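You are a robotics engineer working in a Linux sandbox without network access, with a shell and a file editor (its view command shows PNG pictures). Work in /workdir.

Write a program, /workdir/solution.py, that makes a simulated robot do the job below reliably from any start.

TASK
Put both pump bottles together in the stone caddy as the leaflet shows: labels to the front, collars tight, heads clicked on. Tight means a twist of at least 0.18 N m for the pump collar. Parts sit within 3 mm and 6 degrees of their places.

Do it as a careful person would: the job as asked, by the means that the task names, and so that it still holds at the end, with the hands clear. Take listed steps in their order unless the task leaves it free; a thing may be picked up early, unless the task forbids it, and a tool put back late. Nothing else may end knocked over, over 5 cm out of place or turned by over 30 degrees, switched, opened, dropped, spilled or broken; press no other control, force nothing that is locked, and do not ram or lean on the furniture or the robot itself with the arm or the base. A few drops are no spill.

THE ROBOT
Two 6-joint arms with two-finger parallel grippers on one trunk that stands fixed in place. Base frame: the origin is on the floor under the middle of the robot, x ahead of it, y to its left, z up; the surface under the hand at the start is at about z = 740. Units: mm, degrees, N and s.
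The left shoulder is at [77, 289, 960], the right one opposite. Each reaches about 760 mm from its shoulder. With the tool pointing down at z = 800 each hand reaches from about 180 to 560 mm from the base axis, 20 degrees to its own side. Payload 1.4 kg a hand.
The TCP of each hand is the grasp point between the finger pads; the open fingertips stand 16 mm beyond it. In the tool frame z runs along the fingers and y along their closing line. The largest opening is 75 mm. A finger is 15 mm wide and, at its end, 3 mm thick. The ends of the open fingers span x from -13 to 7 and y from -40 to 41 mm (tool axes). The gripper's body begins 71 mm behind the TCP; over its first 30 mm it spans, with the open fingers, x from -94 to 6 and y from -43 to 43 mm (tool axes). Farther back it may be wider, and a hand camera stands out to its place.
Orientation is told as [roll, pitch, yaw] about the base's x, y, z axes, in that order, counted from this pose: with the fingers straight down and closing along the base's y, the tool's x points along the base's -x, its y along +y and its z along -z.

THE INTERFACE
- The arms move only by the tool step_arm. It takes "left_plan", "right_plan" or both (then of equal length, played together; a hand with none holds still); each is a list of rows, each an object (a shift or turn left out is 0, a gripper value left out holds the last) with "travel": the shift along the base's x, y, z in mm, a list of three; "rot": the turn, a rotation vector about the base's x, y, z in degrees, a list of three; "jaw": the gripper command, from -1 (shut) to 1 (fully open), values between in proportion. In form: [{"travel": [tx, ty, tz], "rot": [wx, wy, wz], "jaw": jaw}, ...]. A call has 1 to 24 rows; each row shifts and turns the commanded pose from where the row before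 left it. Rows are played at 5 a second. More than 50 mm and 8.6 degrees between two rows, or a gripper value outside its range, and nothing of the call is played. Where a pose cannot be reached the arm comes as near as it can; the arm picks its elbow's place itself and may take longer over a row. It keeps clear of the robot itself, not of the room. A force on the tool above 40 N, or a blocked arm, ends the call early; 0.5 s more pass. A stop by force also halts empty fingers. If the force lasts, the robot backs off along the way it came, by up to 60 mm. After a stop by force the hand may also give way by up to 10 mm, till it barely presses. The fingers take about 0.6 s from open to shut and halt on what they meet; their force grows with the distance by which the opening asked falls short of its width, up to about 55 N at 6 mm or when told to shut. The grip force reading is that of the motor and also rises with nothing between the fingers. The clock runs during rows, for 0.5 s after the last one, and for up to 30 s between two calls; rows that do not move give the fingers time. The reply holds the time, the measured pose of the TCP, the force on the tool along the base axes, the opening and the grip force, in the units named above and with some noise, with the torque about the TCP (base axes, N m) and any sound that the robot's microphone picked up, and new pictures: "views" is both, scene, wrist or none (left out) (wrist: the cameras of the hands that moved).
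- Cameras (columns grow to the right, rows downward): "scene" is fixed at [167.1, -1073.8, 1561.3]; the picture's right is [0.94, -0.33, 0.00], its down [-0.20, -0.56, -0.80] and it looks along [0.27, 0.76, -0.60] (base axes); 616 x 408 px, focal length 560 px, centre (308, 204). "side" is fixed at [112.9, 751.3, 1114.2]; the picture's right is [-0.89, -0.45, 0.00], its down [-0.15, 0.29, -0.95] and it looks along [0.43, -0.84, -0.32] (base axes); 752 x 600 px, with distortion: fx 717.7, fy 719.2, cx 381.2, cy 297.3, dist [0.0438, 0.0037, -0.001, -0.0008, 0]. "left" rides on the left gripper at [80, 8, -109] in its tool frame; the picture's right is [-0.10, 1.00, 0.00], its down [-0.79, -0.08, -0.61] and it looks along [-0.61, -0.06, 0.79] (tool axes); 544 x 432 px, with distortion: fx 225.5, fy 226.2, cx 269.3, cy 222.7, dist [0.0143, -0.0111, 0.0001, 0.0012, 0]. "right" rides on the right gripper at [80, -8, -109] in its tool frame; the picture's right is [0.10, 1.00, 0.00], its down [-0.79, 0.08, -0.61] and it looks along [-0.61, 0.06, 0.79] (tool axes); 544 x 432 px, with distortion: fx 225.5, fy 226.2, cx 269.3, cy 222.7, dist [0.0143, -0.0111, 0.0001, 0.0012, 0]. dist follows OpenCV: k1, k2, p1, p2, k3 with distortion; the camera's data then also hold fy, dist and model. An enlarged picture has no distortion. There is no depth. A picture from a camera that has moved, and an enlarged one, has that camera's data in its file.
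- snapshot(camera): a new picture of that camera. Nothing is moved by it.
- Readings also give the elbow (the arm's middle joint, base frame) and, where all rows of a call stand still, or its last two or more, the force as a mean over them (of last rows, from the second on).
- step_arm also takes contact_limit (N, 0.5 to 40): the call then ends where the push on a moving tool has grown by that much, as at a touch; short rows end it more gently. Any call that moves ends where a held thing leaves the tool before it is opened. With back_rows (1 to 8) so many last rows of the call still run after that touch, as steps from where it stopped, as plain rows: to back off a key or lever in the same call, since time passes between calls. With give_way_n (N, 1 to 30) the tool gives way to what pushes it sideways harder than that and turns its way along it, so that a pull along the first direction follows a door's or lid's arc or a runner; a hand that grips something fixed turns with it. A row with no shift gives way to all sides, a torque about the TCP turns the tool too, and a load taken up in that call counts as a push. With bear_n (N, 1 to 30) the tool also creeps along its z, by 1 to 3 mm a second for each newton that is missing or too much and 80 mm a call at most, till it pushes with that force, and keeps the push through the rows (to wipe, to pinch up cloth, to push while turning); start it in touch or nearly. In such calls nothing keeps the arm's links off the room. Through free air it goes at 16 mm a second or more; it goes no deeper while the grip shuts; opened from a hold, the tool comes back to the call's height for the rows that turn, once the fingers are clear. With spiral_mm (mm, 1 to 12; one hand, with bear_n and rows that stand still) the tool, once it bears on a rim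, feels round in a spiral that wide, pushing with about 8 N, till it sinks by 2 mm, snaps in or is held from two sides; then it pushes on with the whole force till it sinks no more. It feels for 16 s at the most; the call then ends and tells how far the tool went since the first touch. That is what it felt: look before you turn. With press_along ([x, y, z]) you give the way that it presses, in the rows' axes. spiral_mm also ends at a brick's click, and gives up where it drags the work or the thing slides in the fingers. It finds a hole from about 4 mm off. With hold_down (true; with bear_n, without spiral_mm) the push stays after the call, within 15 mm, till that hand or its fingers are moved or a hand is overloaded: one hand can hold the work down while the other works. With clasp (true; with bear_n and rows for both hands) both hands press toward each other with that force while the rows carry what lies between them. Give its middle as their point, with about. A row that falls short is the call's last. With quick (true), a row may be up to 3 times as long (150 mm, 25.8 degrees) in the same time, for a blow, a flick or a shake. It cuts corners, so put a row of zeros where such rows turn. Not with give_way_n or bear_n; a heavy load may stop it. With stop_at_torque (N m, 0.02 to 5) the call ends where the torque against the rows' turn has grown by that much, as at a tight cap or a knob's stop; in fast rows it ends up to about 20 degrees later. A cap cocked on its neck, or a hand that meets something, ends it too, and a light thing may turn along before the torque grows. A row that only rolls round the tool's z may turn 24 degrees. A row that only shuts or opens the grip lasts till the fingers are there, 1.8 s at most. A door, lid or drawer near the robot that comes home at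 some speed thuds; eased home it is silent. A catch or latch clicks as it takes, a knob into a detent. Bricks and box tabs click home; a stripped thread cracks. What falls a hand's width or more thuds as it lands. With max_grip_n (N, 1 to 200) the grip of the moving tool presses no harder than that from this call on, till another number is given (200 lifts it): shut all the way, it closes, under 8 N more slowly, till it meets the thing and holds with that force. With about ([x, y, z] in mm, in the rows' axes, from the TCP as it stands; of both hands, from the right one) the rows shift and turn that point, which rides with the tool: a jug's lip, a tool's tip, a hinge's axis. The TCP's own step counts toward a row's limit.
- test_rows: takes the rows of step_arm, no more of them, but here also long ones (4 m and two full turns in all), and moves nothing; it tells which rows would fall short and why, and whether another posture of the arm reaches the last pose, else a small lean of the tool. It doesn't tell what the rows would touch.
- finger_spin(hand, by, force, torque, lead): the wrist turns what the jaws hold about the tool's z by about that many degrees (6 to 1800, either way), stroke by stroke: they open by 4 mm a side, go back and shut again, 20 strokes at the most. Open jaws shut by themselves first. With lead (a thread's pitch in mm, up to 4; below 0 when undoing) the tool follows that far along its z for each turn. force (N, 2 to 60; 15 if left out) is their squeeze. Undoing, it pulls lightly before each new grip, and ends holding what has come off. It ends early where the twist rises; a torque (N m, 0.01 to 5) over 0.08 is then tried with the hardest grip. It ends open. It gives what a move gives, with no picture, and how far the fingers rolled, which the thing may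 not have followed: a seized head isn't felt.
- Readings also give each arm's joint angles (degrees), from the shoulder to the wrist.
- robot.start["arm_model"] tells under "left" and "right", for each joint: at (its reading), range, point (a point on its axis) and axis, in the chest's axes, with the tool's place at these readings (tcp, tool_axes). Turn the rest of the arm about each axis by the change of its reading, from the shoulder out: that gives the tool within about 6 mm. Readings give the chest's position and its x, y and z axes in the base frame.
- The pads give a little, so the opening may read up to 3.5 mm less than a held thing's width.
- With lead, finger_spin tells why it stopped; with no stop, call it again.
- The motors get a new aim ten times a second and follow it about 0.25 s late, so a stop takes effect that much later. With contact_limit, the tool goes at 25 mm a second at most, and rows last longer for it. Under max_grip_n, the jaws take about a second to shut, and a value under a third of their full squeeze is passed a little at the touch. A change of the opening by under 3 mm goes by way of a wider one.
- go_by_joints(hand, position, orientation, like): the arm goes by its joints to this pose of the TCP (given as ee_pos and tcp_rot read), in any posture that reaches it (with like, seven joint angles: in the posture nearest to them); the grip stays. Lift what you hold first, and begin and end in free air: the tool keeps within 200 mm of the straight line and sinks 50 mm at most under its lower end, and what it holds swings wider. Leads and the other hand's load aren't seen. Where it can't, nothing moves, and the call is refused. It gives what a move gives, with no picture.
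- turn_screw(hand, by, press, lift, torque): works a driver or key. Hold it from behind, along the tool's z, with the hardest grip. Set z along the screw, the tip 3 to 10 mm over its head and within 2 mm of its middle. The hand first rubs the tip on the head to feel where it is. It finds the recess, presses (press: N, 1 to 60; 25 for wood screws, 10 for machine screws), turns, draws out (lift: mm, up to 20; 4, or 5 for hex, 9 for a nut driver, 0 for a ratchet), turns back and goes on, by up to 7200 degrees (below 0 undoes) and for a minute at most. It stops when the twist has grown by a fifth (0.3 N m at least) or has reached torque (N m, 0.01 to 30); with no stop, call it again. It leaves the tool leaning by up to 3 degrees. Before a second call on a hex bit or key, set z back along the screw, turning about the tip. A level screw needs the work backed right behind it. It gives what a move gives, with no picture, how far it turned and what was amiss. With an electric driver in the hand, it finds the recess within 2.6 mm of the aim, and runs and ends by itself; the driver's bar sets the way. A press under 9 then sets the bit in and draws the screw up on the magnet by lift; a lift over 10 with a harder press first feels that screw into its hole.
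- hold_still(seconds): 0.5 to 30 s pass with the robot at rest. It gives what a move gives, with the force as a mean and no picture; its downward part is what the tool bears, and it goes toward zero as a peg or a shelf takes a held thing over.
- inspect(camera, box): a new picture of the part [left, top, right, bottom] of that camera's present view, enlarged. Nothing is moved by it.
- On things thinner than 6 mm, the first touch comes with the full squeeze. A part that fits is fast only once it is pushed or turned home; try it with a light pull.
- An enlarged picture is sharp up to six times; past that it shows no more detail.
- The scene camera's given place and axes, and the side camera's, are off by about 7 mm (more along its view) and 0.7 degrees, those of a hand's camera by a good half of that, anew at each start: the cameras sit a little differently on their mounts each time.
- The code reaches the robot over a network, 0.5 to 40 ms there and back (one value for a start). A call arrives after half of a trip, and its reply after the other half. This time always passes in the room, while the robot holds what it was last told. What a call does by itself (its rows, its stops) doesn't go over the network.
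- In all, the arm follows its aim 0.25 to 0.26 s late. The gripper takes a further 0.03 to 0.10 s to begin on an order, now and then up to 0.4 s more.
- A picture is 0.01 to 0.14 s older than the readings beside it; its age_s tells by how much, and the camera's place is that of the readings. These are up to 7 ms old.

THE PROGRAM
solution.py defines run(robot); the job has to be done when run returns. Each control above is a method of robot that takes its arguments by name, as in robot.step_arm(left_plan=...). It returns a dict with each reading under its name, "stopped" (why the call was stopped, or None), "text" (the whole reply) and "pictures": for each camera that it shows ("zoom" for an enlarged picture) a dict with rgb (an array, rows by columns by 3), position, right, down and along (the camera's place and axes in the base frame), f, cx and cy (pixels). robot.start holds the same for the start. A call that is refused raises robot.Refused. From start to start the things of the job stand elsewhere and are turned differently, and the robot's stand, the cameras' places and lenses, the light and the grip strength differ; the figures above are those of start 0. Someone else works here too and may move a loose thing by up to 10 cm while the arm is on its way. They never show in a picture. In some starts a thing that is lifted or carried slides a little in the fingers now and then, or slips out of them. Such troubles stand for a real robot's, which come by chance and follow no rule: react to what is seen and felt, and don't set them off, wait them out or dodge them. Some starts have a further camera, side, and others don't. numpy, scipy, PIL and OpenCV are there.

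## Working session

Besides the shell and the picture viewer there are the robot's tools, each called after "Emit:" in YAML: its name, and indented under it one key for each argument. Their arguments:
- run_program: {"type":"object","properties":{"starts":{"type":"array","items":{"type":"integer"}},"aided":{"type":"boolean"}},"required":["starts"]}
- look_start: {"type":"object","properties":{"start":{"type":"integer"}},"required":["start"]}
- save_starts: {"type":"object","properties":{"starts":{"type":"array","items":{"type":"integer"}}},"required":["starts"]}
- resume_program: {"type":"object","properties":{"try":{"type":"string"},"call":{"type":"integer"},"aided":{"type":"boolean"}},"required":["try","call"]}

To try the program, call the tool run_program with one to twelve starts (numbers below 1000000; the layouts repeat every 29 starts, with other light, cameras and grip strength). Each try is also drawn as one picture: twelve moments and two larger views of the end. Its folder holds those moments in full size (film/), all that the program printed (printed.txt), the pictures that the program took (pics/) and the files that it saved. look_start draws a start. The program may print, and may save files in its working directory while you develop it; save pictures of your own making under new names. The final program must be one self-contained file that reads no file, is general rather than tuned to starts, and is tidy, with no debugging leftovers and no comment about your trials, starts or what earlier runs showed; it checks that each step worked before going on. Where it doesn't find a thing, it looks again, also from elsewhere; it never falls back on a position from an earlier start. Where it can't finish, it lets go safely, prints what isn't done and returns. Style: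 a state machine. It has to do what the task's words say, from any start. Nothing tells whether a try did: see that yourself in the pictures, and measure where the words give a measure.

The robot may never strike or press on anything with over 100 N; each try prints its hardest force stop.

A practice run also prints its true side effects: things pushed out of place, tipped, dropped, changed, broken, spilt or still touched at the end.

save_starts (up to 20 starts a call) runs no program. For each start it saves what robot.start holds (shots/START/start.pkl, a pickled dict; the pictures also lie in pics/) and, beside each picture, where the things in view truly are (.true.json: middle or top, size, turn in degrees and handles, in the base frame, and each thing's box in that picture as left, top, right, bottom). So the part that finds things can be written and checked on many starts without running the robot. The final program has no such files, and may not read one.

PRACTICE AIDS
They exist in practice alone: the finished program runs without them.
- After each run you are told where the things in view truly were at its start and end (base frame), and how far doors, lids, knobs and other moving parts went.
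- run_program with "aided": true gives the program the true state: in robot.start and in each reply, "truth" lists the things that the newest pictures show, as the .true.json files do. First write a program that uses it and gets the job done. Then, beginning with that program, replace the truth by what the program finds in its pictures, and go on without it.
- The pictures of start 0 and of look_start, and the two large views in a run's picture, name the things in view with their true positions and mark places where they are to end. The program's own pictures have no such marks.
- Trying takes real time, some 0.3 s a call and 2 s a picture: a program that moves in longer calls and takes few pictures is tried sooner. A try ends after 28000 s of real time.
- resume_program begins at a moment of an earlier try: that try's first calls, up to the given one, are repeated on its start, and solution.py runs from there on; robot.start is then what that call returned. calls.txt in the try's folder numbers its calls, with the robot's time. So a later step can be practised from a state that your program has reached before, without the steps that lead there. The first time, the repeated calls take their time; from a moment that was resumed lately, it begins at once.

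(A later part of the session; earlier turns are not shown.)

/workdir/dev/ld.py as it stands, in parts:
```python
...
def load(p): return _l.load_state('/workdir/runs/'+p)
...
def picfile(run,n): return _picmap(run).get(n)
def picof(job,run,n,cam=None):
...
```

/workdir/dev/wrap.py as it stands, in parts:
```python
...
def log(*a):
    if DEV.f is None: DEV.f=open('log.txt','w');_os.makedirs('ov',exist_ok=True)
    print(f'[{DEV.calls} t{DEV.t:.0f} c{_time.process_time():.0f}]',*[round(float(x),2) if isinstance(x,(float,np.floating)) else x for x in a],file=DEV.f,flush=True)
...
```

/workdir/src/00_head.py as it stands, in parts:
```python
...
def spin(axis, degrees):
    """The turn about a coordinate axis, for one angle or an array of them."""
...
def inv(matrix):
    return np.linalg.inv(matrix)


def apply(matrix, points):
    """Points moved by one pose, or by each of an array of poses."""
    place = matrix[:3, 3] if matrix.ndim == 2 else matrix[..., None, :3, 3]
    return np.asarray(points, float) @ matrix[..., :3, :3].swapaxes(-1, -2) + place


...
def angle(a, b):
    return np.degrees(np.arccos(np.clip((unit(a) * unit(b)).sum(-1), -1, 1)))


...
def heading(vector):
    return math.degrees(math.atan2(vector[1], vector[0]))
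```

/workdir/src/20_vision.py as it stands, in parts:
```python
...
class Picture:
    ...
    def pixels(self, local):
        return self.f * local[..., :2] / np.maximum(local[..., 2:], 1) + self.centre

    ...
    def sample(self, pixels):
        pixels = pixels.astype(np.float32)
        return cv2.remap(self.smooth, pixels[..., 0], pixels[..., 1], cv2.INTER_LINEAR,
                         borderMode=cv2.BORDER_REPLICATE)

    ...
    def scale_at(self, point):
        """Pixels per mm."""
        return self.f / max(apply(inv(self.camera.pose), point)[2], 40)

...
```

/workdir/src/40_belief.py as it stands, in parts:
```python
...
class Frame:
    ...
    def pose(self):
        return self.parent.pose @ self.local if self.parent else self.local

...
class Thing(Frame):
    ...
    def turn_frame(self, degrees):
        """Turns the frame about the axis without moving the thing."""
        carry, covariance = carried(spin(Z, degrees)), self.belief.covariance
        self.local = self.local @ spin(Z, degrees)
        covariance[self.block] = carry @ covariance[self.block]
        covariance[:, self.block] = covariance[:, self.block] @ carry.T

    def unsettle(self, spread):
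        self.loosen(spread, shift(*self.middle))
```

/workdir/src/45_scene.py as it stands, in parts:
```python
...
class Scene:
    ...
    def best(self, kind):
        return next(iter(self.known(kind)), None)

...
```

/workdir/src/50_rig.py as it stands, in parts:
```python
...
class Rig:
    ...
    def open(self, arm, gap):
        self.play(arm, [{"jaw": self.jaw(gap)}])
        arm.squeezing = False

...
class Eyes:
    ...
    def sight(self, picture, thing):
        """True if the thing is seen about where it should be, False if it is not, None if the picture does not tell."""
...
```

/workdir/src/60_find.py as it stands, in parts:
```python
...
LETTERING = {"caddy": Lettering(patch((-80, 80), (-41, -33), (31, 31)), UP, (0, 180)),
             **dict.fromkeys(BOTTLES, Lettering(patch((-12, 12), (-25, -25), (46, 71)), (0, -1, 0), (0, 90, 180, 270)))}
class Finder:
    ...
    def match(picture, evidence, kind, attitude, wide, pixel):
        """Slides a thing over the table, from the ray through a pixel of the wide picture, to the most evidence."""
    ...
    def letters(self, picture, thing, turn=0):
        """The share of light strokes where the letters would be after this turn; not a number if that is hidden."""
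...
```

Emit:
run_program:
  starts: [56,59,64,65,68,73,76,88,93,94,102,105]

```text
start 56: the program ran to its end; ended at 872 s after 677 calls; force stops 0; side effects: none; picture: runs/034_start56/film.png
truly, at the start (base frame, mm): stone caddy middle [468.0, -21.0, 756.0], turned 90.0 degrees; hand wash bottle middle [591.0, 237.0, 794.0], turned -80.0 degrees; pump barrel middle [674.0, -184.0, 752.0], turned 135.0 degrees; pump spring middle [459.0, -156.0, 753.0], turned -171.0 degrees; pump piston middle [572.0, 19.0, 764.0], turned 31.0 degrees; dish soap bottle middle [701.0, 224.0, 794.0], turned -90.0 degrees; pump barrel middle [509.0, -451.0, 752.0], turned -118.0 degrees; pump spring middle [326.0, -303.0, 753.0], turned 80.0 degrees; pump piston middle [653.0, -311.0, 764.0], turned 162.0 degrees; pump collar middle [477.0, 190.0, 755.0], turned -112.0 degrees; pump head middle [390.0, 295.0, 752.0], turned -80.0 degrees; pump collar middle [361.0, 151.0, 755.0], turned -75.0 degrees; pump head middle [421.0, 424.0, 752.0], turned 3.0 degrees; pump stand middle [572.0, -215.0, 778.0], turned -90.0 degrees
truly, at the end (base frame, mm): stone caddy middle [468.0, -21.0, 756.0], turned 90.0 degrees; hand wash bottle middle [468.0, -73.0, 802.0], turned 89.0 degrees; pump piston middle [469.0, -74.0, 880.0], turned -5.0 degrees; dish soap bottle middle [467.0, 30.0, 802.0], turned 89.0 degrees; pump barrel middle [467.0, 31.0, 815.0], turned 69.0 degrees; pump piston middle [467.0, 31.0, 880.0], turned -125.0 degrees; pump collar middle [467.0, 30.0, 858.0], turned 167.0 degrees; pump head middle [479.0, -74.0, 906.0], turned 90.0 degrees; pump collar middle [468.0, -73.0, 858.0], turned 170.0 degrees; pump head middle [478.0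, 31.0, 906.0], turned 90.0 degrees; pump stand middle [571.0, -215.0, 778.0], turned -90.0 degrees
Setback in approach: the collar is not where it was.
Both pump bottles are put together.

start 59: the program ran to its end; ended at 799 s after 630 calls; force stops 0; side effects: none; picture: runs/034_start59/film.png
truly, at the start (base frame, mm): stone caddy middle [570.0, -203.0, 756.0], turned -25.0 degrees; hand wash bottle middle [532.0, 21.0, 794.0], turned -113.0 degrees; pump barrel middle [714.0, -546.0, 752.0], turned 27.0 degrees; pump spring middle [499.0, -538.0, 753.0], turned 172.0 degrees; pump piston middle [401.0, -444.0, 764.0], turned -16.0 degrees; dish soap bottle middle [558.0, 150.0, 794.0], turned -90.0 degrees; pump barrel middle [394.0, -223.0, 752.0], turned -24.0 degrees; pump spring middle [397.0, -572.0, 753.0], turned -63.0 degrees; pump piston middle [567.0, -642.0, 764.0], turned 4.0 degrees; pump collar middle [416.0, -25.0, 755.0], turned -73.0 degrees; pump head middle [453.0, 141.0, 752.0], turned -102.0 degrees; pump collar middle [454.0, 72.0, 755.0], turned -74.0 degrees; pump head middle [562.0, 219.0, 752.0], turned -74.0 degrees; pump stand middle [622.0, -415.0, 778.0], turned -90.0 degrees
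truly, at the end (base frame, mm): stone caddy middle [570.0, -203.0, 756.0], turned -25.0 degrees; hand wash bottle middle [523.0, -181.0, 802.0], turned -25.0 degrees; pump barrel middle [523.0, -181.0, 815.0], turned 30.0 degrees; pump spring middle [617.0, -224.0, 843.0], turned -110.0 degrees; pump piston middle [617.0, -224.0, 880.0], turned -53.0 degrees; dish soap bottle middle [617.0, -224.0, 802.0], turned -25.0 degrees; pump barrel middle [617.0, -224.0, 815.0], turned 52.0 degrees; pump spring middle [524.0, -181.0, 843.0], turned 34.0 degrees; pump piston middle [523.0, -180.0, 880.0], turned -6.0 degrees; pump collar middle [523.0, -181.0, 858.0], turned -109.0 degrees; pump head middle [518.0, -190.0, 905.0], turned -25.0 degrees; pump collar middle [617.0, -224.0, 858.0], turned -81.0 degrees; pump head middle [613.0, -233.0, 906.0], turned -25.0 degrees
Both pump bottles are put together.

start 64: the program ran to its end; ended at 800 s after 626 calls; force stops 0; side effects: none; picture: runs/034_start64/film.png
truly, at the start (base frame, mm): stone caddy middle [490.0, -134.0, 756.0], turned -170.0 degrees; hand wash bottle middle [502.0, 54.0, 794.0], turned 103.0 degrees; pump barrel middle [791.0, -299.0, 752.0], turned 52.0 degrees; pump spring middle [519.0, -447.0, 753.0], turned -13.0 degrees; pump piston middle [414.0, -443.0, 764.0], turned -76.0 degrees; dish soap bottle middle [733.0, 151.0, 794.0], turned -107.0 degrees; pump barrel middle [417.0, -517.0, 751.0], turned 29.0 degrees; pump spring middle [404.0, 8.0, 753.0], turned 42.0 degrees; pump piston middle [655.0, -102.0, 764.0], turned 11.0 degrees; pump collar middle [431.0, 62.0, 755.0], turned 14.0 degrees; pump head middle [590.0, 248.0, 752.0], turned -66.0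 degrees; pump collar middle [522.0, 160.0, 755.0], turned -95.0 degrees; pump head middle [385.0, 243.0, 752.0], turned -106.0 degrees; pump stand middle [622.0, -315.0, 778.0], turned -90.0 degrees
truly, at the end (base frame, mm): stone caddy middle [490.0, -134.0, 756.0], turned -170.0 degrees; hand wash bottle middle [541.0, -125.0, 802.0], turned -170.0 degrees; pump barrel middle [542.0, -125.0, 815.0], turned 32.0 degrees; pump spring middle [541.0, -125.0, 843.0], turned 57.0 degrees; pump piston middle [542.0, -125.0, 880.0], turned -3.0 degrees; dish soap bottle middle [439.0, -143.0, 802.0], turned -172.0 degrees; pump barrel middle [439.0, -143.0, 815.0], turned 65.0 degrees; pump spring middle [438.0, -143.0, 843.0], turned 12.0 degrees; pump piston middle [439.0, -143.0, 880.0], turned -89.0 degrees; pump collar middle [541.0, -125.0, 858.0], turned -22.0 degrees; pump head middle [540.0, -115.0, 906.0], turned -170.0 degrees; pump collar middle [439.0, -143.0, 858.0], turned -126.0 degrees; pump head middle [437.0, -132.0, 906.0], turned -172.0 degrees; pump stand middle [618.0, -315.0, 778.0], turned -90.0 degrees
Both pump bottles are put together.

start 65: the program ran to its end; ended at 892 s after 730 calls; force stops 0; side effects: none; picture: runs/034_start65/film.png
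truly, at the start (base frame, mm): stone caddy middle [509.0, -169.0, 756.0], turned 80.0 degrees; hand wash bottle middle [533.0, 81.0, 794.0], turned -89.0 degrees; pump barrel middle [711.0, -344.0, 752.0], turned -10.0 degrees; pump spring middle [354.0, -362.0, 753.0], turned -109.0 degrees; pump piston middle [512.0, -520.0, 764.0], turned -93.0 degrees; dish soap bottle middle [606.0, 48.0, 794.0], turned -103.0 degrees; pump barrel middle [576.0, -526.0, 752.0], turned -9.0 degrees; pump spring middle [479.0, -329.0, 753.0], turned 130.0 degrees; pump piston middle [723.0, -219.0, 764.0], turned -164.0 degrees; pump collar middle [472.0, -8.0, 755.0], turned -40.0 degrees; pump head middle [367.0, 167.0, 752.0], turned 11.0 degrees; pump collar middle [405.0, 32.0, 755.0], turned -89.0 degrees; pump head middle [536.0, 176.0, 752.0], turned -116.0 degrees; pump stand middle [622.0, -365.0, 778.0], turned -90.0 degrees
truly, at the end (base frame, mm): stone caddy middle [509.0, -169.0, 756.0], turned 80.0 degrees; hand wash bottle middle [499.0, -221.0, 802.0], turned 78.0 degrees; pump barrel middle [518.0, -119.0, 815.0], turned 67.0 degrees; pump spring middle [499.0, -222.0, 843.0], turned -78.0 degrees; pump piston middle [518.0, -119.0, 880.0], turned 18.0 degrees; dish soap bottle middle [518.0, -119.0, 802.0], turned 80.0 degrees; pump barrel middle [500.0, -221.0, 815.0], turned 138.0 degrees; pump spring middle [519.0, -118.0, 843.0], turned -159.0 degrees; pump piston middle [500.0, -221.0, 880.0], turned 104.0 degrees; pump collar middle [499.0, -221.0, 858.0], turned -96.0 degrees; pump head middle [528.0, -120.0, 906.0], turned 80.0 degrees; pump collar middle [518.0, -119.0, 858.0], turned -142.0 degrees; pump head middle [510.0, -223.0, 906.0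], turned 78.0 degrees; pump stand middle [621.0, -365.0, 778.0], turned -90.0 degrees
Setback in set_down: the stand did not stay where it was put.
Both pump bottles are put together.

start 68: the program ran to its end; ended at 855 s after 676 calls; force stops 0; side effects: none; picture: runs/034_start68/film.png
truly, at the start (base frame, mm): stone caddy middle [575.0, 15.0, 756.0], turned -134.0 degrees; hand wash bottle middle [565.0, 234.0, 794.0], turned -48.0 degrees; pump barrel middle [455.0, -316.0, 752.0], turned 52.0 degrees; pump spring middle [704.0, -122.0, 753.0], turned -64.0 degrees; pump piston middle [401.0, -193.0, 764.0], turned -54.0 degrees; dish soap bottle middle [676.0, 285.0, 794.0], turned 69.0 degrees; pump barrel middle [472.0, -191.0, 752.0], turned 24.0 degrees; pump spring middle [357.0, -348.0, 753.0], turned -28.0 degrees; pump piston middle [414.0, -90.0, 764.0], turned 71.0 degrees; pump collar middle [406.0, 48.0, 755.0], turned 27.0 degrees; pump head middle [453.0, 324.0, 752.0], turned -7.0 degrees; pump collar middle [424.0, 156.0, 755.0], turned -61.0 degrees; pump head middle [588.0, 327.0, 752.0], turned 133.0 degrees; pump stand middle [622.0, -215.0, 778.0], turned -90.0 degrees
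truly, at the end (base frame, mm): stone caddy middle [575.0, 15.0, 756.0], turned -134.0 degrees; hand wash bottle middle [611.0, 52.0, 802.0], turned -135.0 degrees; pump barrel middle [539.0, -24.0, 815.0], turned 68.0 degrees; pump spring middle [610.0, 52.0, 843.0], turned -94.0 degrees; pump piston middle [539.0, -24.0, 880.0], turned -25.0 degrees; dish soap bottle middle [539.0, -24.0, 802.0], turned -134.0 degrees; pump barrel middle [611.0, 52.0, 815.0], turned 94.0 degrees; pump spring middle [539.0, -23.0, 843.0], turned 103.0 degrees; pump piston middle [611.0, 52.0, 880.0], turned 43.0 degrees; pump collar middle [611.0, 52.0, 858.0], turned 11.0 degrees; pump head middle [603.0, 59.0, 906.0], turned -134.0 degrees; pump collar middle [539.0, -24.0, 858.0], turned -78.0 degrees; pump head middle [531.0, -17.0, 906.0], turned -133.0 degrees
Both pump bottles are put together.

start 73: the program ran to its end; ended at 821 s after 666 calls; force stops 0; side effects: none; picture: runs/034_start73/film.png
truly, at the start (base frame, mm): stone caddy middle [574.0, -157.0, 756.0], turned -80.0 degrees; hand wash bottle middle [789.0, -66.0, 794.0], turned -81.0 degrees; pump barrel middle [770.0, -445.0, 752.0], turned 43.0 degrees; pump spring middle [411.0, -112.0, 753.0], turned -101.0 degrees; pump piston middle [764.0, -292.0, 764.0], turned 1.0 degrees; dish soap bottle middle [590.0, 62.0, 794.0], turned -86.0 degrees; pump barrel middle [481.0, -380.0, 752.0], turned 129.0 degrees; pump spring middle [461.0, -301.0, 753.0], turned -154.0 degrees; pump piston middle [450.0, -534.0, 764.0], turned -153.0 degrees; pump collar middle [455.0, -35.0, 755.0], turned -15.0 degrees; pump head middle [498.0, 114.0, 752.0], turned -106.0 degrees;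 pump collar middle [498.0, 38.0, 755.0], turned -66.0 degrees; pump head middle [506.0, 203.0, 752.0], turned -105.0 degrees; pump stand middle [672.0, -415.0, 778.0], turned -90.0 degrees
truly, at the end (base frame, mm): stone caddy middle [574.0, -157.0, 756.0], turned -80.0 degrees; hand wash bottle middle [565.0, -106.0, 802.0], turned -81.0 degrees; pump barrel middle [583.0, -208.0, 815.0], turned 34.0 degrees; pump spring middle [565.0, -106.0, 843.0], turned -158.0 degrees; pump piston middle [565.0, -106.0, 880.0], turned -28.0 degrees; dish soap bottle middle [583.0, -208.0, 802.0], turned -81.0 degrees; pump barrel middle [565.0, -106.0, 815.0], turned 63.0 degrees; pump spring middle [582.0, -209.0, 843.0], turned -173.0 degrees; pump piston middle [583.0, -208.0, 880.0], turned -104.0 degrees; pump collar middle [565.0, -106.0, 858.0], turned -53.0 degrees; pump head middle [572.0, -210.0, 906.0], turned -79.0 degrees; pump collar middle [583.0, -208.0, 858.0], turned -97.0 degrees; pump head middle [554.0, -108.0, 906.0], turned -81.0 degrees
Setback in carry: the right arm was stopped: stopped in row 1 (right hand): the held thing left the tool; the commanded pose is now the measured one.
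Both pump bottles are put together.

start 76: the program ran to its end; ended at 894 s after 713 calls; force stops 0; side effects: none; picture: runs/034_start76/film.png
truly, at the start (base frame, mm): stone caddy middle [600.0, -12.0, 756.0], turned -94.0 degrees; hand wash bottle middle [760.0, 59.0, 794.0], turned -57.0 degrees; pump barrel middle [544.0, -216.0, 752.0], turned 69.0 degrees; pump spring middle [471.0, -97.0, 753.0], turned 173.0 degrees; pump piston middle [710.0, -97.0, 764.0], turned -151.0 degrees; dish soap bottle middle [663.0, 255.0, 794.0], turned -114.0 degrees; pump barrel middle [554.0, -405.0, 752.0], turned 179.0 degrees; pump spring middle [757.0, -319.0, 753.0], turned 158.0 degrees; pump piston middle [416.0, -138.0, 764.0], turned -106.0 degrees; pump collar middle [436.0, -25.0, 755.0], turned -12.0 degrees; pump head middle [555.0, 262.0, 752.0], turned -110.0 degrees; pump collar middle [494.0, 179.0, 755.0], turned 24.0 degrees; pump head middle [445.0, 314.0, 752.0], turned -59.0 degrees
truly, at the end (base frame, mm): stone caddy middle [600.0, -12.0, 756.0], turned -94.0 degrees; hand wash bottle middle [603.0, 39.0, 802.0], turned -94.0 degrees; pump barrel middle [597.0, -64.0, 815.0], turned 78.0 degrees; pump spring middle [598.0, -65.0, 843.0], turned 172.0 degrees; pump piston middle [597.0, -64.0, 880.0], turned 158.0 degrees; dish soap bottle middle [597.0, -64.0, 802.0], turned -95.0 degrees; pump barrel middle [604.0, 39.0, 815.0], turned 137.0 degrees; pump spring middle [604.0, 40.0, 843.0], turned -85.0 degrees; pump piston middle [604.0, 39.0, 880.0], turned -18.0 degrees; pump collar middle [597.0, -64.0, 858.0], turned -51.0 degrees; pump head middle [586.0, -63.0, 906.0], turned -94.0 degrees; pump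 collar middle [603.0, 39.0, 858.0], turned -51.0 degrees; pump head middle [593.0, 40.0, 906.0], turned -94.0 degrees
Both pump bottles are put together.

start 88: the program ran to its end; ended at 794 s after 636 calls; force stops 0; side effects: none; picture: runs/034_start88/film.png
truly, at the start (base frame, mm): stone caddy middle [570.0, -203.0, 756.0], turned -25.0 degrees; hand wash bottle middle [532.0, 21.0, 794.0], turned -113.0 degrees; pump barrel middle [714.0, -546.0, 752.0], turned 27.0 degrees; pump spring middle [499.0, -538.0, 753.0], turned 172.0 degrees; pump piston middle [401.0, -444.0, 764.0], turned -16.0 degrees; dish soap bottle middle [558.0, 150.0, 794.0], turned -90.0 degrees; pump barrel middle [394.0, -223.0, 752.0], turned -24.0 degrees; pump spring middle [397.0, -572.0, 753.0], turned -63.0 degrees; pump piston middle [567.0, -642.0, 764.0], turned 4.0 degrees; pump collar middle [416.0, -25.0, 755.0], turned -73.0 degrees; pump head middle [453.0, 141.0, 752.0], turned -102.0 degrees; pump collar middle [454.0, 72.0, 755.0], turned -74.0 degrees; pump head middle [562.0, 219.0, 752.0], turned -74.0 degrees; pump stand middle [622.0, -415.0, 778.0], turned -90.0 degrees
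truly, at the end (base frame, mm): stone caddy middle [570.0, -203.0, 756.0], turned -25.0 degrees; hand wash bottle middle [522.0, -181.0, 802.0], turned -26.0 degrees; pump barrel middle [522.0, -181.0, 815.0], turned 35.0 degrees; pump spring middle [522.0, -181.0, 843.0], turned 161.0 degrees; pump piston middle [617.0, -224.0, 880.0], turned 47.0 degrees; dish soap bottle middle [617.0, -224.0, 802.0], turned -26.0 degrees; pump barrel middle [617.0, -224.0, 815.0], turned 52.0 degrees; pump spring middle [618.0, -224.0, 843.0], turned 74.0 degrees; pump piston middle [523.0, -181.0, 880.0], turned -8.0 degrees; pump collar middle [617.0, -224.0, 858.0], turned -143.0 degrees; pump head middle [518.0, -190.0, 906.0], turned -25.0 degrees; pump collar middle [523.0, -181.0, 858.0], turned -122.0 degrees; pump head middle [613.0, -234.0, 906.0], turned -24.0 degrees
Both pump bottles are put together.

start 93: the program ran to its end; ended at 846 s after 663 calls; force stops 0; side effects: none; picture: runs/034_start93/film.png
truly, at the start (base frame, mm): stone caddy middle [490.0, -134.0, 756.0], turned -170.0 degrees; hand wash bottle middle [502.0, 54.0, 794.0], turned 103.0 degrees; pump barrel middle [791.0, -299.0, 752.0], turned 52.0 degrees; pump spring middle [519.0, -447.0, 753.0], turned -13.0 degrees; pump piston middle [414.0, -443.0, 764.0], turned -76.0 degrees; dish soap bottle middle [733.0, 151.0, 794.0], turned -107.0 degrees; pump barrel middle [417.0, -517.0, 751.0], turned 29.0 degrees; pump spring middle [404.0, 8.0, 753.0], turned 42.0 degrees; pump piston middle [655.0, -102.0, 764.0], turned 11.0 degrees; pump collar middle [431.0, 62.0, 755.0], turned 14.0 degrees; pump head middle [590.0, 248.0, 752.0], turned -66.0 degrees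; pump collar middle [522.0, 160.0, 755.0], turned -95.0 degrees; pump head middle [385.0, 243.0, 752.0], turned -106.0 degrees; pump stand middle [622.0, -315.0, 778.0], turned -90.0 degrees
truly, at the end (base frame, mm): stone caddy middle [490.0, -134.0, 756.0], turned -170.0 degrees; hand wash bottle middle [541.0, -125.0, 802.0], turned -82.0 degrees; pump barrel middle [542.0, -125.0, 815.0], turned 31.0 degrees; pump spring middle [543.0, -125.0, 843.0], turned -28.0 degrees; pump piston middle [542.0, -125.0, 880.0], turned 50.0 degrees; dish soap bottle middle [439.0, -143.0, 802.0], turned -171.0 degrees; pump barrel middle [439.0, -142.0, 815.0], turned 62.0 degrees; pump spring middle [440.0, -141.0, 843.0], turned -29.0 degrees; pump piston middle [439.0, -143.0, 880.0], turned -87.0 degrees; pump collar middle [541.0, -125.0, 858.0], turned -1.0 degrees; pump head middle [540.0, -115.0, 906.0], turned -171.0 degrees; pump collar middle [439.0, -143.0, 858.0], turned -166.0 degrees; pump head middle [437.0, -132.0, 906.0], turned -171.0 degrees; pump stand middle [621.0, -315.0, 778.0], turned -90.0 degrees
Both pump bottles are put together.

start 94: the program ran to its end; ended at 904 s after 715 calls; force stops 0; side effects: none; picture: runs/034_start94/film.png
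truly, at the start (base frame, mm): stone caddy middle [509.0, -169.0, 756.0], turned 80.0 degrees; hand wash bottle middle [533.0, 81.0, 794.0], turned -89.0 degrees; pump barrel middle [711.0, -344.0, 752.0], turned -10.0 degrees; pump spring middle [354.0, -362.0, 753.0], turned -109.0 degrees; pump piston middle [512.0, -520.0, 764.0], turned -93.0 degrees; dish soap bottle middle [606.0, 48.0, 794.0], turned -103.0 degrees; pump barrel middle [576.0, -526.0, 752.0], turned -9.0 degrees; pump spring middle [479.0, -329.0, 753.0], turned 130.0 degrees; pump piston middle [723.0, -219.0, 764.0], turned -164.0 degrees; pump collar middle [472.0, -8.0, 755.0], turned -40.0 degrees; pump head middle [367.0, 167.0, 752.0], turned 11.0 degrees; pump collar middle [405.0, 32.0, 755.0], turned -89.0 degrees; pump head middle [536.0, 176.0, 752.0], turned -116.0 degrees; pump stand middle [622.0, -365.0, 778.0], turned -90.0 degrees
truly, at the end (base frame, mm): stone caddy middle [509.0, -169.0, 756.0], turned 80.0 degrees; hand wash bottle middle [499.0, -221.0, 802.0], turned 78.0 degrees; pump barrel middle [518.0, -118.0, 815.0], turned 74.0 degrees; pump spring middle [520.0, -118.0, 843.0], turned -70.0 degrees; pump piston middle [518.0, -118.0, 880.0], turned -112.0 degrees; dish soap bottle middle [518.0, -119.0, 802.0], turned 79.0 degrees; pump barrel middle [500.0, -221.0, 815.0], turned 135.0 degrees; pump spring middle [501.0, -220.0, 843.0], turned 39.0 degrees; pump piston middle [500.0, -221.0, 880.0], turned 65.0 degrees; pump collar middle [518.0, -119.0, 858.0], turned -7.0 degrees; pump head middle [528.0, -120.0, 906.0], turned 79.0 degrees; pump collar middle [499.0, -221.0, 858.0], turned -57.0 degrees; pump head middle [510.0, -222.0, 906.0],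 turned 79.0 degrees; pump stand middle [619.0, -365.0, 778.0], turned -90.0 degrees
Both pump bottles are put together.

start 102: the program ran to its end; ended at 841 s after 667 calls; force stops 0; side effects: none; picture: runs/034_start102/film.png
truly, at the start (base frame, mm): stone caddy middle [574.0, -157.0, 756.0], turned -80.0 degrees; hand wash bottle middle [789.0, -66.0, 794.0], turned -81.0 degrees; pump barrel middle [770.0, -445.0, 752.0], turned 43.0 degrees; pump spring middle [411.0, -112.0, 753.0], turned -101.0 degrees; pump piston middle [764.0, -292.0, 764.0], turned 1.0 degrees; dish soap bottle middle [590.0, 62.0, 794.0], turned -86.0 degrees; pump barrel middle [481.0, -380.0, 752.0], turned 129.0 degrees; pump spring middle [461.0, -301.0, 753.0], turned -154.0 degrees; pump piston middle [450.0, -534.0, 764.0], turned -153.0 degrees; pump collar middle [455.0, -35.0, 755.0], turned -15.0 degrees; pump head middle [498.0, 114.0, 752.0], turned -106.0 degrees; pump collar middle [498.0, 38.0, 755.0], turned -66.0 degrees; pump head middle [506.0, 203.0, 752.0], turned -105.0 degrees; pump stand middle [672.0, -415.0, 778.0], turned -90.0 degrees
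truly, at the end (base frame, mm): stone caddy middle [574.0, -157.0, 756.0], turned -80.0 degrees; hand wash bottle middle [565.0, -106.0, 802.0], turned -80.0 degrees; pump barrel middle [583.0, -209.0, 815.0], turned 37.0 degrees; pump spring middle [563.0, -105.0, 843.0], turned -171.0 degrees; pump piston middle [565.0, -106.0, 880.0], turned -36.0 degrees; dish soap bottle middle [583.0, -209.0, 802.0], turned -80.0 degrees; pump barrel middle [564.0, -106.0, 815.0], turned 50.0 degrees; pump spring middle [583.0, -210.0, 843.0], turned 129.0 degrees; pump piston middle [583.0, -209.0, 880.0], turned -165.0 degrees; pump collar middle [583.0, -209.0, 858.0], turned 21.0 degrees; pump head middle [573.0, -211.0, 906.0], turned -79.0 degrees; pump collar middle [565.0, -106.0, 858.0], turned -100.0 degrees; pump head middle [554.0, -107.0, 906.0], turned -82.0 degrees
Both pump bottles are put together.

start 105: the program ran to its end; ended at 902 s after 732 calls; force stops 0; side effects: none; picture: runs/034_start105/film.png
truly, at the start (base frame, mm): stone caddy middle [600.0, -12.0, 756.0], turned -94.0 degrees; hand wash bottle middle [760.0, 59.0, 794.0], turned -57.0 degrees; pump barrel middle [544.0, -216.0, 752.0], turned 69.0 degrees; pump spring middle [471.0, -97.0, 753.0], turned 173.0 degrees; pump piston middle [710.0, -97.0, 764.0], turned -151.0 degrees; dish soap bottle middle [663.0, 255.0, 794.0], turned -114.0 degrees; pump barrel middle [554.0, -405.0, 752.0], turned 179.0 degrees; pump spring middle [757.0, -319.0, 753.0], turned 158.0 degrees; pump piston middle [416.0, -138.0, 764.0], turned -106.0 degrees; pump collar middle [436.0, -25.0, 755.0], turned -12.0 degrees; pump head middle [555.0, 262.0, 752.0], turned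 -110.0 degrees; pump collar middle [494.0, 179.0, 755.0], turned 24.0 degrees; pump head middle [445.0, 314.0, 752.0], turned -59.0 degrees; pump stand middle [672.0, -265.0, 778.0], turned -90.0 degrees
truly, at the end (base frame, mm): stone caddy middle [600.0, -12.0, 756.0], turned -94.0 degrees; hand wash bottle middle [603.0, 40.0, 802.0], turned -95.0 degrees; pump barrel middle [597.0, -64.0, 815.0], turned 103.0 degrees; pump spring middle [598.0, -63.0, 843.0], turned 127.0 degrees; pump piston middle [597.0, -64.0, 880.0], turned 148.0 degrees; dish soap bottle middle [596.0, -64.0, 802.0], turned -95.0 degrees; pump barrel middle [603.0, 40.0, 815.0], turned 131.0 degrees; pump spring middle [602.0, 39.0, 843.0], turned -113.0 degrees; pump piston middle [603.0, 40.0, 880.0], turned -36.0 degrees; pump collar middle [603.0, 40.0, 858.0], turned -90.0 degrees; pump head middle [587.0, -63.0, 906.0], turned -96.0 degrees; pump collar middle [596.0, -64.0, 858.0], turned -37.0 degrees; pump head middle [592.0, 40.0, 906.0], turned -94.0 degrees
Setback in carry: the right arm was stopped: stopped in row 11 (right hand): the held thing left the tool; the commanded pose is now the measured one.
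Both pump bottles are put together.
```

```bash
cd /workdir && grep -n "LETTERS" runs/034_start93/log.txt | head -30; cat dev/debug.py 2>/dev/null | grep -n -i -B2 -A12 "letters" | head -70; ls dev
```

```text
302:[164 t156 c44]   LETTERS amber scene 0.02
402:[218 t212 c48]   LETTERS green left 0.36
571:[298 t312 c62]   LETTERS amber scene 0.01
591:[307 t321 c63]   LETTERS amber scene 0.02
692:[335 t365 c81]   LETTERS green scene 0.5
776:[353 t399 c96]   LETTERS amber scene 0.01
865:[393 t442 c100]   LETTERS green scene 0.5
1035:[485 t598 c107]   LETTERS amber scene 0.01
1376:[658 t842 c118]   LETTERS amber scene 0.01
1385:[660 t842 c119]   LETTERS green scene 0.51
B
L
R
aid.py
build.py
errs.py
fake.py
fault.py
faults.json
layouts.py
ld.py
lg.py
lib.py
lint.py
mon.sh
mont.py
ov.sh
ovs.py
params.json
params.py
shapefit.py
springs.py
state.py
sub.py
t.py
t1.py
top.py
trace.py
truecam.py
truecam2.py
wrap.py
```

```bash
cd /workdir && grep -n "MOVE stand\|SETBACK" runs/034_start*/log.txt | cut -c6-210
```

```text
034_start102/log.txt:127:[61 t38 c30] MOVE stand green right hold 0 cost 18.33 final False lean 42.0 from [ 677. -411.  778.] to [ 554. -552.] pick [-13.  62.  55.  22. -10.  -9.]
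034_start102/log.txt:149:[75 t55 c30] MOVE stand green right hold 0 cost 1.0 final False lean 31.16 from [ 686. -411.  795.] to [ 554. -552.] pick [-13.  60.  53.  26. -10. -10.]
034_start102/log.txt:154:[77 t59 c30] MOVE stand green right hold 0 cost 1.0 final False lean 31.16 from [ 563. -552.  799.] to [ 554. -552.] pick [-32.  46.  76.  23. -22. -25.]
034_start102/log.txt:156:[77 t59 c30] MOVE stand green right hold 0 cost 1.86 final False lean 23.51 from [ 563. -552.  799.] to [ 554. -552.] pick [-31.  52.  62.  38. -17. -26.]
034_start102/log.txt:302:[138 t125 c42] MOVE stand amber right hold 0 cost 4.85 final False lean 42.0 from [ 554. -554.  778.] to [ 678. -410.] pick [-33.  47.  82.  15. -23. -26.]
034_start105/log.txt:129:[65 t39 c31] MOVE stand amber right hold 0 cost 13.32 final False lean 36.0 from [ 675. -270.  778.] to [ 637. -471.] pick [ 4. 64. 48. 34.  2.  0.]
034_start105/log.txt:152:[80 t58 c31] MOVE stand amber right hold 0 cost 2.0 final False lean 20.61 from [ 689. -271.  797.] to [ 644. -475.] pick [ 3. 67. 37. 43.  2. -1.]
034_start105/log.txt:271:[148 t133 c40] MOVE stand green right hold 0 cost 4.8 final False lean 42.0 from [ 635. -469.  778.] to [ 677. -270.] pick [-14.  56.  66.  20.  11.   9.]
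034_start105/log.txt:294:[163 t152 c40] SETBACK carry the right arm was stopped: stopped in row 11 (right hand): the held thing left the tool; the commanded pose is now the measured one
034_start105/log.txt:382:[208 t192 c45] MOVE stand amber right hold 0 cost 4.53 final False lean 42.0 from [ 651. -420.  778.] to [ 676. -270.] pick [-9. 57. 64. 21. 12. 10.]
034_start56/log.txt:125:[63 t39 c35] MOVE stand amber right hold 0 cost 10.78 final False lean 24.0 from [ 573. -216.  778.] to [ 446. -293.] pick [ 9. 49. 72. 35.  3.  9.]
034_start56/log.txt:291:[156 t154 c47] MOVE stand green right hold 0 cost 0.75 final False lean 24.0 from [ 445. -296.  778.] to [ 573. -218.] pick [  1.  22. 118.  17.  -1.   1.]
034_start56/log.txt:1060:[483 t615 c110] SETBACK approach the collar is not where it was
034_start59/log.txt:128:[61 t35 c29] MOVE stand green right hold 0 cost 15.15 final False lean 30.0 from [ 617. -414.  778.] to [ 468. -403.] pick [-12.  56.  61.  31.  -5. -15.]
034_start59/log.txt:279:[147 t134 c36] MOVE stand amber right hold 0 cost 0.92 final False lean 30.0 from [ 467. -404.  778.] to [ 616. -412.] pick [-16.  25. 115.  10.  -7. -19.]
034_start64/log.txt:136:[70 t42 c35] MOVE stand amber right hold 0 cost 17.39 final False lean 30.0 from [ 620. -321.  778.] to [ 464. -322.] pick [-2. 52. 67. 30. -2. -1.]
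034_start64/log.txt:275:[146 t128 c44] MOVE stand green right hold 0 cost 0.95 final False lean 30.0 from [ 462. -322.  778.] to [ 618. -319.] pick [ -8.  23. 116.  14. -19. -33.]
034_start64/log.txt:298:[161 t142 c44] MOVE stand green right hold 0 cost 1.22 final False lean 19.38 from [ 468. -319.  797.] to [ 621. -319.] pick [ -8.  21. 115.  19. -19. -33.]
034_start65/log.txt:162:[84 t64 c35] MOVE stand green right hold 0 cost 14.16 final False lean 30.0 from [ 623. -361.  778.] to [ 454. -444.] pick [-8. 54. 64. 30. -5. -7.]
034_start65/log.txt:336:[182 t176 c45] MOVE stand amber right hold 0 cost 1.12 final False lean 30.0 from [ 454. -443.  778.] to [ 621. -361.] pick [-16.  27. 111.  17.  20.  39.]
034_start65/log.txt:359:[197 t189 c45] MOVE stand amber right hold 0 cost 4.37 final False lean 20.62 from [ 460. -448.  795.] to [ 621. -361.] pick [-16.  25. 109.  21.  20.  39.]
034_start65/log.txt:375:[208 t202 c46] SETBACK set_down the stand did not stay where it was put
034_start68/log.txt:142:[75 t42 c35] MOVE stand amber right hold 0 cost 10.66 final False lean 30.0 from [ 621. -220.  778.] to [ 595. -413.] pick [10. 57. 60. 34.  5.  6.]
034_start68/log.txt:165:[89 t62 c35] MOVE stand amber right hold 0 cost 10.66 final False lean 30.0 from [ 603. -413.  795.] to [ 595. -413.] pick [-13.  42.  89.   9.  -7. -11.]
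034_start68/log.txt:167:[89 t62 c35] MOVE stand amber right hold 0 cost 0.63 final False lean 18.36 from [ 603. -413.  795.] to [ 597. -413.] pick [-12.  50.  68.  33.  -6. -13.]
034_start68/log.txt:299:[155 t133 c44] MOVE stand green right hold 0 cost 1.18 final False lean 30.0 from [ 595. -413.  778.] to [ 619. -220.] pick [-12.  51.  70.  30.  -6. -14.]
034_start73/log.txt:129:[61 t37 c29] MOVE stand green right hold 0 cost 17.94 final False lean 42.0 from [ 675. -419.  778.] to [ 554. -558.] pick [-13.  62.  57.  22. -10.  -9.]
034_start73/log.txt:201:[98 t80 c36] SETBACK carry the right arm was stopped: stopped in row 1 (right hand): the held thing left the tool; the commanded pose is now the measured one
034_start73/log.txt:322:[163 t138 c45] MOVE stand amber right hold 0 cost 4.84 final False lean 42.0 from [ 554. -556.  778.] to [ 675. -418.] pick [-32.  47.  81.  15. -22. -26.]
034_start76/log.txt:134:[65 t38 c32] MOVE stand amber right hold 0 cost 12.97 final False lean 36.0 from [ 671. -258.  778.] to [ 633. -459.] pick [ 4. 65. 48. 33.  3.  1.]
034_start76/log.txt:322:[163 t148 c42] MOVE stand green right hold 0 cost 4.83 final False lean 42.0 from [ 632. -458.  778.] to [ 673. -257.] pick [-14.  56.  67.  19.  11.   9.]
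034_start88/log.txt:131:[63 t36 c29] MOVE stand green right hold 0 cost 15.18 final False lean 30.0 from [ 620. -415.  778.] to [ 470. -404.] pick [-12.  57.  60.  32.  -5. -16.]
034_start88/log.txt:152:[76 t53 c30] MOVE stand green right hold 0 cost 0.81 final False lean 22.32 from [ 626. -415.  797.] to [ 470. -404.] pick [-12.  54.  59.  35.  -4. -16.]
034_start88/log.txt:273:[141 t121 c36] MOVE stand amber right hold 0 cost 0.94 final False lean 30.0 from [ 470. -405.  778.] to [ 620. -415.] pick [-15.  25. 115.  10.  -6. -19.]
034_start88/log.txt:295:[155 t135 c36] MOVE stand amber right hold 0 cost 1.13 final False lean 22.37 from [ 476. -406.  796.] to [ 622. -415.] pick [-15.  23. 113.  13.  -6. -19.]
034_start93/log.txt:132:[64 t36 c31] MOVE stand amber right hold 0 cost 17.79 final False lean 30.0 from [ 621. -314.  778.] to [ 483. -357.] pick [-2. 53. 66. 30. -2. -2.]
034_start93/log.txt:307:[164 t156 c45] MOVE stand green right hold 0 cost 0.88 final False lean 30.0 from [ 482. -358.  778.] to [ 618. -315.] pick [ -6.  27. 112.  12.  10.  21.]
034_start94/log.txt:168:[89 t67 c41] MOVE stand green right hold 0 cost 14.14 final False lean 30.0 from [ 626. -365.  778.] to [ 459. -449.] pick [-8. 53. 65. 30. -5. -7.]
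034_start94/log.txt:191:[104 t89 c42] MOVE stand green right hold 0 cost 1.05 final False lean 19.57 from [ 635. -365.  796.] to [ 459. -449.] pick [-8. 52. 63. 33. -5. -7.]
034_start94/log.txt:339:[184 t184 c53] MOVE stand amber right hold 0 cost 1.11 final False lean 30.0 from [ 461. -448.  778.] to [ 624. -367.] pick [-16.  27. 110.  18.  19.  40.]
034_start94/log.txt:360:[197 t196 c53] MOVE stand amber right hold 0 cost 1.41 final False lean 19.93 from [ 466. -453.  795.] to [ 627. -367.] pick [-16.  26. 108.  22.  19.  40.]
```

```bash
cd /workdir && cat dev/trace.py | head -120; grep -n "amber" runs/034_start93/log.txt | head -24 | cut -c1-200
```

```text
def _traced(name):
    f=getattr(Job,name)
    def g(self,*a):
        if name!='take_stock': log('==',name)
        if name in('choose','insert','tighten','recover','press','grasp'): _os.makedirs('st',exist_ok=True);dump_state(self,f'st/{DEV.calls}_{name}.pkl')
        try: r=f(self,*a)
        except Exception as e: log('SETBACK',name,str(e)[:200]);raise
        if r and r.__name__ in('approach',) or name=='carry' and r.__name__=='carry':
            m=self.move
            if m.goal is not None: log('MOVE',m.thing.kind,self.side,m.arm.name,'hold',HOLDS[m.thing.kind].index(m.hold),'cost',m.cost,'final',m.final,'lean',angle(m.grip[:3,2],-UP)*np.sign(-m.grip[2,0]),'from',m.thing.middle.round(),'to',m.goal[:2,3].round(),'pick',m.arm.joints_for(m.thing.pose@m.grip).round())
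        if name in('confirm','tighten'): t=self.stacks[self.side][-1];log('SEAT',t.kind,unscrew(t.local),'tilt',angle(t.local[:3,2],UP),t in self.fast)
        if name in('survey','search','recover') and not self.views: log('KNOWN',dict(self.scene.missing()),*[f'{t.kind[:3]}{t.middle[:2].astype(int)}t{t.trust}'+('?' if len(t.fronts)>1 else '') for t in self.scene.known() if not t.parent])
        return r
    g.__name__=name;setattr(Job,name,g)
for _n in 'begin take_stock peer survey search choose approach grasp carry set_down insert press confirm tighten recover review finish'.split(): _traced(_n)
_guesses=Finder.guesses
def _g(self,picture,wide,tone,blob,*a):
    r=_guesses(self,picture,wide,tone,blob,*a);log('  blob',wide.camera.name,tone,wide.on_level(np.argwhere(blob).mean(0)[::-1],750)[:2].round(),blob.sum(),[(x.kind,int(x.value),int(angle(x.placed[:3,2],UP))) for x in r]);return r
Finder.guesses=_g
_sight=Eyes.sight
def _s(self,picture,thing):
    r=_sight(self,picture,thing)
    if r and thing.kind in BOTTLES and thing.parent in self.scene.pockets.values():
        v=Finder.letters(self,picture,thing)
        if v==v: log('  LETTERS',thing.kind,picture.camera.name,v)
    return r
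Eyes.sight=_s
def run(robot):
    import traceback
    job=Job(Spy(robot))
    try: job.run()
    except Exception: log(traceback.format_exc());print(traceback.format_exc()[-300:])
9:[6 t3 c6]   blob scene warm [ 627. -339.] 2580 [('stand', 13618, 0), ('amber', 5792, 0)]
12:[7 t3 c6]   blob scene warm [506.  38.] 1123 [('amber', 4594, 0)]
13:[7 t3 c7]   fit 5 scene amber m0.94 s1.00 x1 step [-0.  -1.3 -2.2 -0.4  0.4  0.1] scale 3.2
14:[7 t3 c7]        amber at [498.6  54.2 794. ] tilt 0.1 yaw 12.5
52:[22 t3 c12]   fit 18 side amber m0.86 s1.00 x1 step [ 0.2  1.1 -0.9 -0.1  0.1  0.1] scale 4.2
53:[22 t3 c12]        amber at [503.3  58.4 794. ] tilt 0.1 yaw 12.5
79:[36 t18 c14]   blob left warm [595.  36.] 923 [('amber', 7845, 0)]
80:[36 t18 c14]   fit 30 left amber m0.93 s1.00 x3 step [ 0.6 -2.2 -1.  -1.7  0.4  2.5] scale 2.4
81:[36 t18 c14]        amber at [501.4  56.6 794.1] tilt 0.1 yaw 12.6
132:[64 t36 c31] MOVE stand amber right hold 0 cost 17.79 final False lean 30.0 from [ 621. -314.  778.] to [ 483. -357.] pick [-2. 53. 66. 30. -2. -2.]
170:[89 t64 c34] MOVE barrel amber right hold 5 cost 12.49 final False lean 132.0 from [ 791. -299.  752.] to [431. 181.] pick [ 3. 80. 42.  6. 13. 41.]
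206:[112 t89 c41] MOVE amber amber left hold 0 cost 1.59 final False lean 66.0 from [500.  57. 794.] to [ 403. -277.] pick [-13.  43.  93.  14.  61.  54.]
210:[115 t103 c41]   fit 62 left amber m0.90 s0.68 x4 step [-8.3 -4.8  4.1 -0.2  0.2 -0.4] scale 3.6
211:[115 t103 c41]        amber at [498.8  56.3 794.3] tilt 0.1 yaw 11.9
214:[118 t105 c41]   fit 63 left amber m0.91 s0.81 x2 step [-1.2 -1.6 -0.4 -0.2 -0.1  0.8] scale 3.1
215:[118 t105 c41]        amber at [498.4  56.1 794.3] tilt 0.1 yaw 12.5
221:[123 t109 c42]   fit 64 left amber m0.91 s0.75 x4 step [-3.7 -3.3  1.8 -1.7  1.  -3.1] scale 2.8
222:[123 t109 c42]        amber at [496.2  54.6 833.6] tilt 2.1 yaw 9.6
225:[125 t113 c42]   fit 65 left amber m0.90 s0.75 x0 step [-0.1 -0.1 -0.  -0.1  0.  -0.1] scale 2.8
226:[125 t113 c42]        amber at [ 401.3 -279.6  836.1] tilt 1.7 yaw 39.0
230:[128 t115 c42]   fit 66 left amber m0.84 s0.75 x0 step [ 0.1  0.2 -0.  -0.1 -0.1 -0.1] scale 2.9
231:[128 t115 c42]        amber at [ 403.2 -274.8  800.2] tilt 0.4 yaw 42.2
235:[132 t118 c42]   fit 67 left amber m0.89 s0.65 x4 step [ 1.4  2.1  4.  -0.1  0.9  1.5] scale 3.5
236:[132 t118 c42]        amber at [ 405.2 -276.5  794. ] tilt 0.2 yaw 43.5
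```

```bash
cd /workdir && export OMP_NUM_THREADS=1 && cat > tmp/s.py <<'EOF'
from dev.ld import *
ims=[]
for n in (7,22,36,115):
    for k in (n-1,n):
        f=picfile('034_start93',k)
        print(k,f)
    im=cv2.imread(picfile('034_start93',n)+'.png');ims.append(cv2.resize(im,None,fx=400/im.shape[0],fy=400/im.shape[0]))
ims=[i[:,(i.shape[1]-420)//2:][:400,:420] for i in ims]
cv2.imwrite('tmp/a.png',np.hstack(ims))
EOF
python -m tmp.s
```

```text
6 /workdir/runs/034_start93/pics/007_zoom
7 /workdir/runs/034_start93/pics/008_zoom
21 /workdir/runs/034_start93/pics/023_zoom
22 /workdir/runs/034_start93/pics/024_zoom
35 /workdir/runs/034_start93/pics/037_left
36 /workdir/runs/034_start93/pics/038_zoom
114 None
115 /workdir/runs/034_start93/pics/130_zoom
```

View /workdir/tmp/a.png

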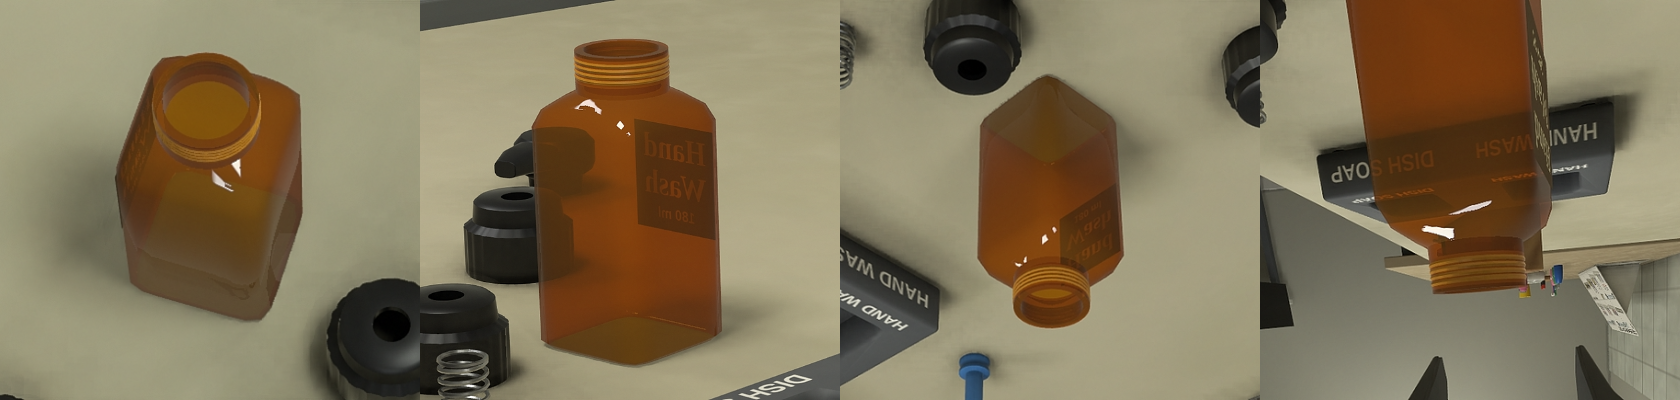

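```bash
cd /workdir && export OMP_NUM_THREADS=1 && cat > tmp/s.py <<'EOF'
from dev.ld import *
run='034_start93'
for n in (7,22,36):
    job=load(run+'/st/64_choose.pkl');t=job.scene.best('amber')
    p=picof(job,run,n);t.unsettle((1,1,0,0,0,1));print(job.eyes.sight(p,t))
    print(n,p.camera.name,[(turn,round(job.finder.letters(p,t,turn),3)) for turn in (0,90,180,270)],heading(t.pose[:3,0]))
EOF
python -m tmp.s; sed -n 1,135p runs/034_start93/log.txt | grep -n "==\|KNOWN" | cut -c1-250
```

```text
True
7 scene [(0, nan), (90, nan), (180, np.float64(0.0)), (270, nan)] 12.38351358009061
True
22 side [(0, np.float64(0.184)), (90, nan), (180, nan), (270, np.float64(0.004))] 12.266498001765367
True
36 left [(0, nan), (90, nan), (180, np.float64(0.007)), (270, np.float64(0.0))] 12.48755633914299
1:[0 t0 c0] == begin
77:[33 t3 c14] == survey
107:[49 t18 c18] == survey
116:[54 t24 c22] == survey
124:[60 t31 c26] == survey
130:[64 t36 c29] KNOWN {} lea[936  10]t3 cad[ 488 -132]t3 sta[ 621 -314]t3 amb[501  56]t3 gre[732 154]t3 bar[ 415 -517]t3 bar[ 791 -298]t3 col[429  64]t3 col[521 162]t3 hea[588 251]t3 pis[ 412 -442]t3 pis[655 -99]t3 spr[ 517 -447]t3 spr[402  10]t3 he
131:[64 t36 c29] == choose
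133:[64 t36 c31] == approach
```

```bash
cd /workdir && export OMP_NUM_THREADS=1 OPENBLAS_NUM_THREADS=1 && grep -n "BLACK_LEVEL" src/20_vision.py | head -3 && cat > tmp/t16.py <<'EOF'
from dev.ld import *
import re,glob,sys,pickle,os
out=[]
for d in sum((sorted(glob.glob(f'runs/{r}_start*/log.txt')) for r in sys.argv[2:]),[]):
    run=d.split('/')[1]
    ps=sorted(glob.glob(f'runs/{run}/st/*_choose.pkl'),key=lambda f:int(f.split('/')[-1].split('_')[0]))
    if not ps: continue
    first=int(ps[0].split('/')[-1].split('_')[0])
    for l in open(d):
        m=re.match(r'\[(\d+) .* fit \d+ (\w+) (amber|green|caddy) m([\d.]+)',l)
        if not m: continue
        n=int(m.group(1))
        if n>first: break
        if float(m.group(4))<0.7 or not picfile(run,n): continue
        try: job=load(ps[0][5:])
        except Exception as e: print(run,e);break
        t=job.scene.best(m.group(3))
        cam=[c for c in job.scene.fixed_cameras+[a.camera for a in job.scene.arms] if c.name==m.group(2)][0]
        p=picof(job,run,n,cam);t.unsettle((1,1,0,0,0,1))
        if not job.eyes.sight(p,t): continue
        if run=='034_start93' and t.kind=='amber': t.turn_frame(90)
        L=LETTERING[t.kind]
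        for turn in L.turns:
            s=job.finder.letters(p,t,turn)
            if s==s:
                placed=inv(cam.pose)@t.pose@spin(Z,turn);local=apply(placed,L.points)
                out.append(dict(run=run,n=n,cam=cam.name,kind=t.kind,turn=turn,s=s,rgb=p.sample(p.pixels(local)),scale=p.scale_at(t.middle),ang=angle(-local.mean((0,1)),placed[:3,:3]@L.normal)))
pickle.dump(out,open(sys.argv[1],'wb'));print(len(out))
EOF
(python -m tmp.t16 tmp/let1.pkl 029 030 031 & python -m tmp.t16 tmp/let2.pkl 032 034 026; wait) 2>&1 | tail
```

```text
4:BLACK_LEVEL = 12.0
91:        logs = np.log(self.smooth + BLACK_LEVEL)
104:        wires = np.clip((bright - dark) / (bright + 3 * BLACK_LEVEL) / 0.15 - 0.4, 0, 1)
433
532
```

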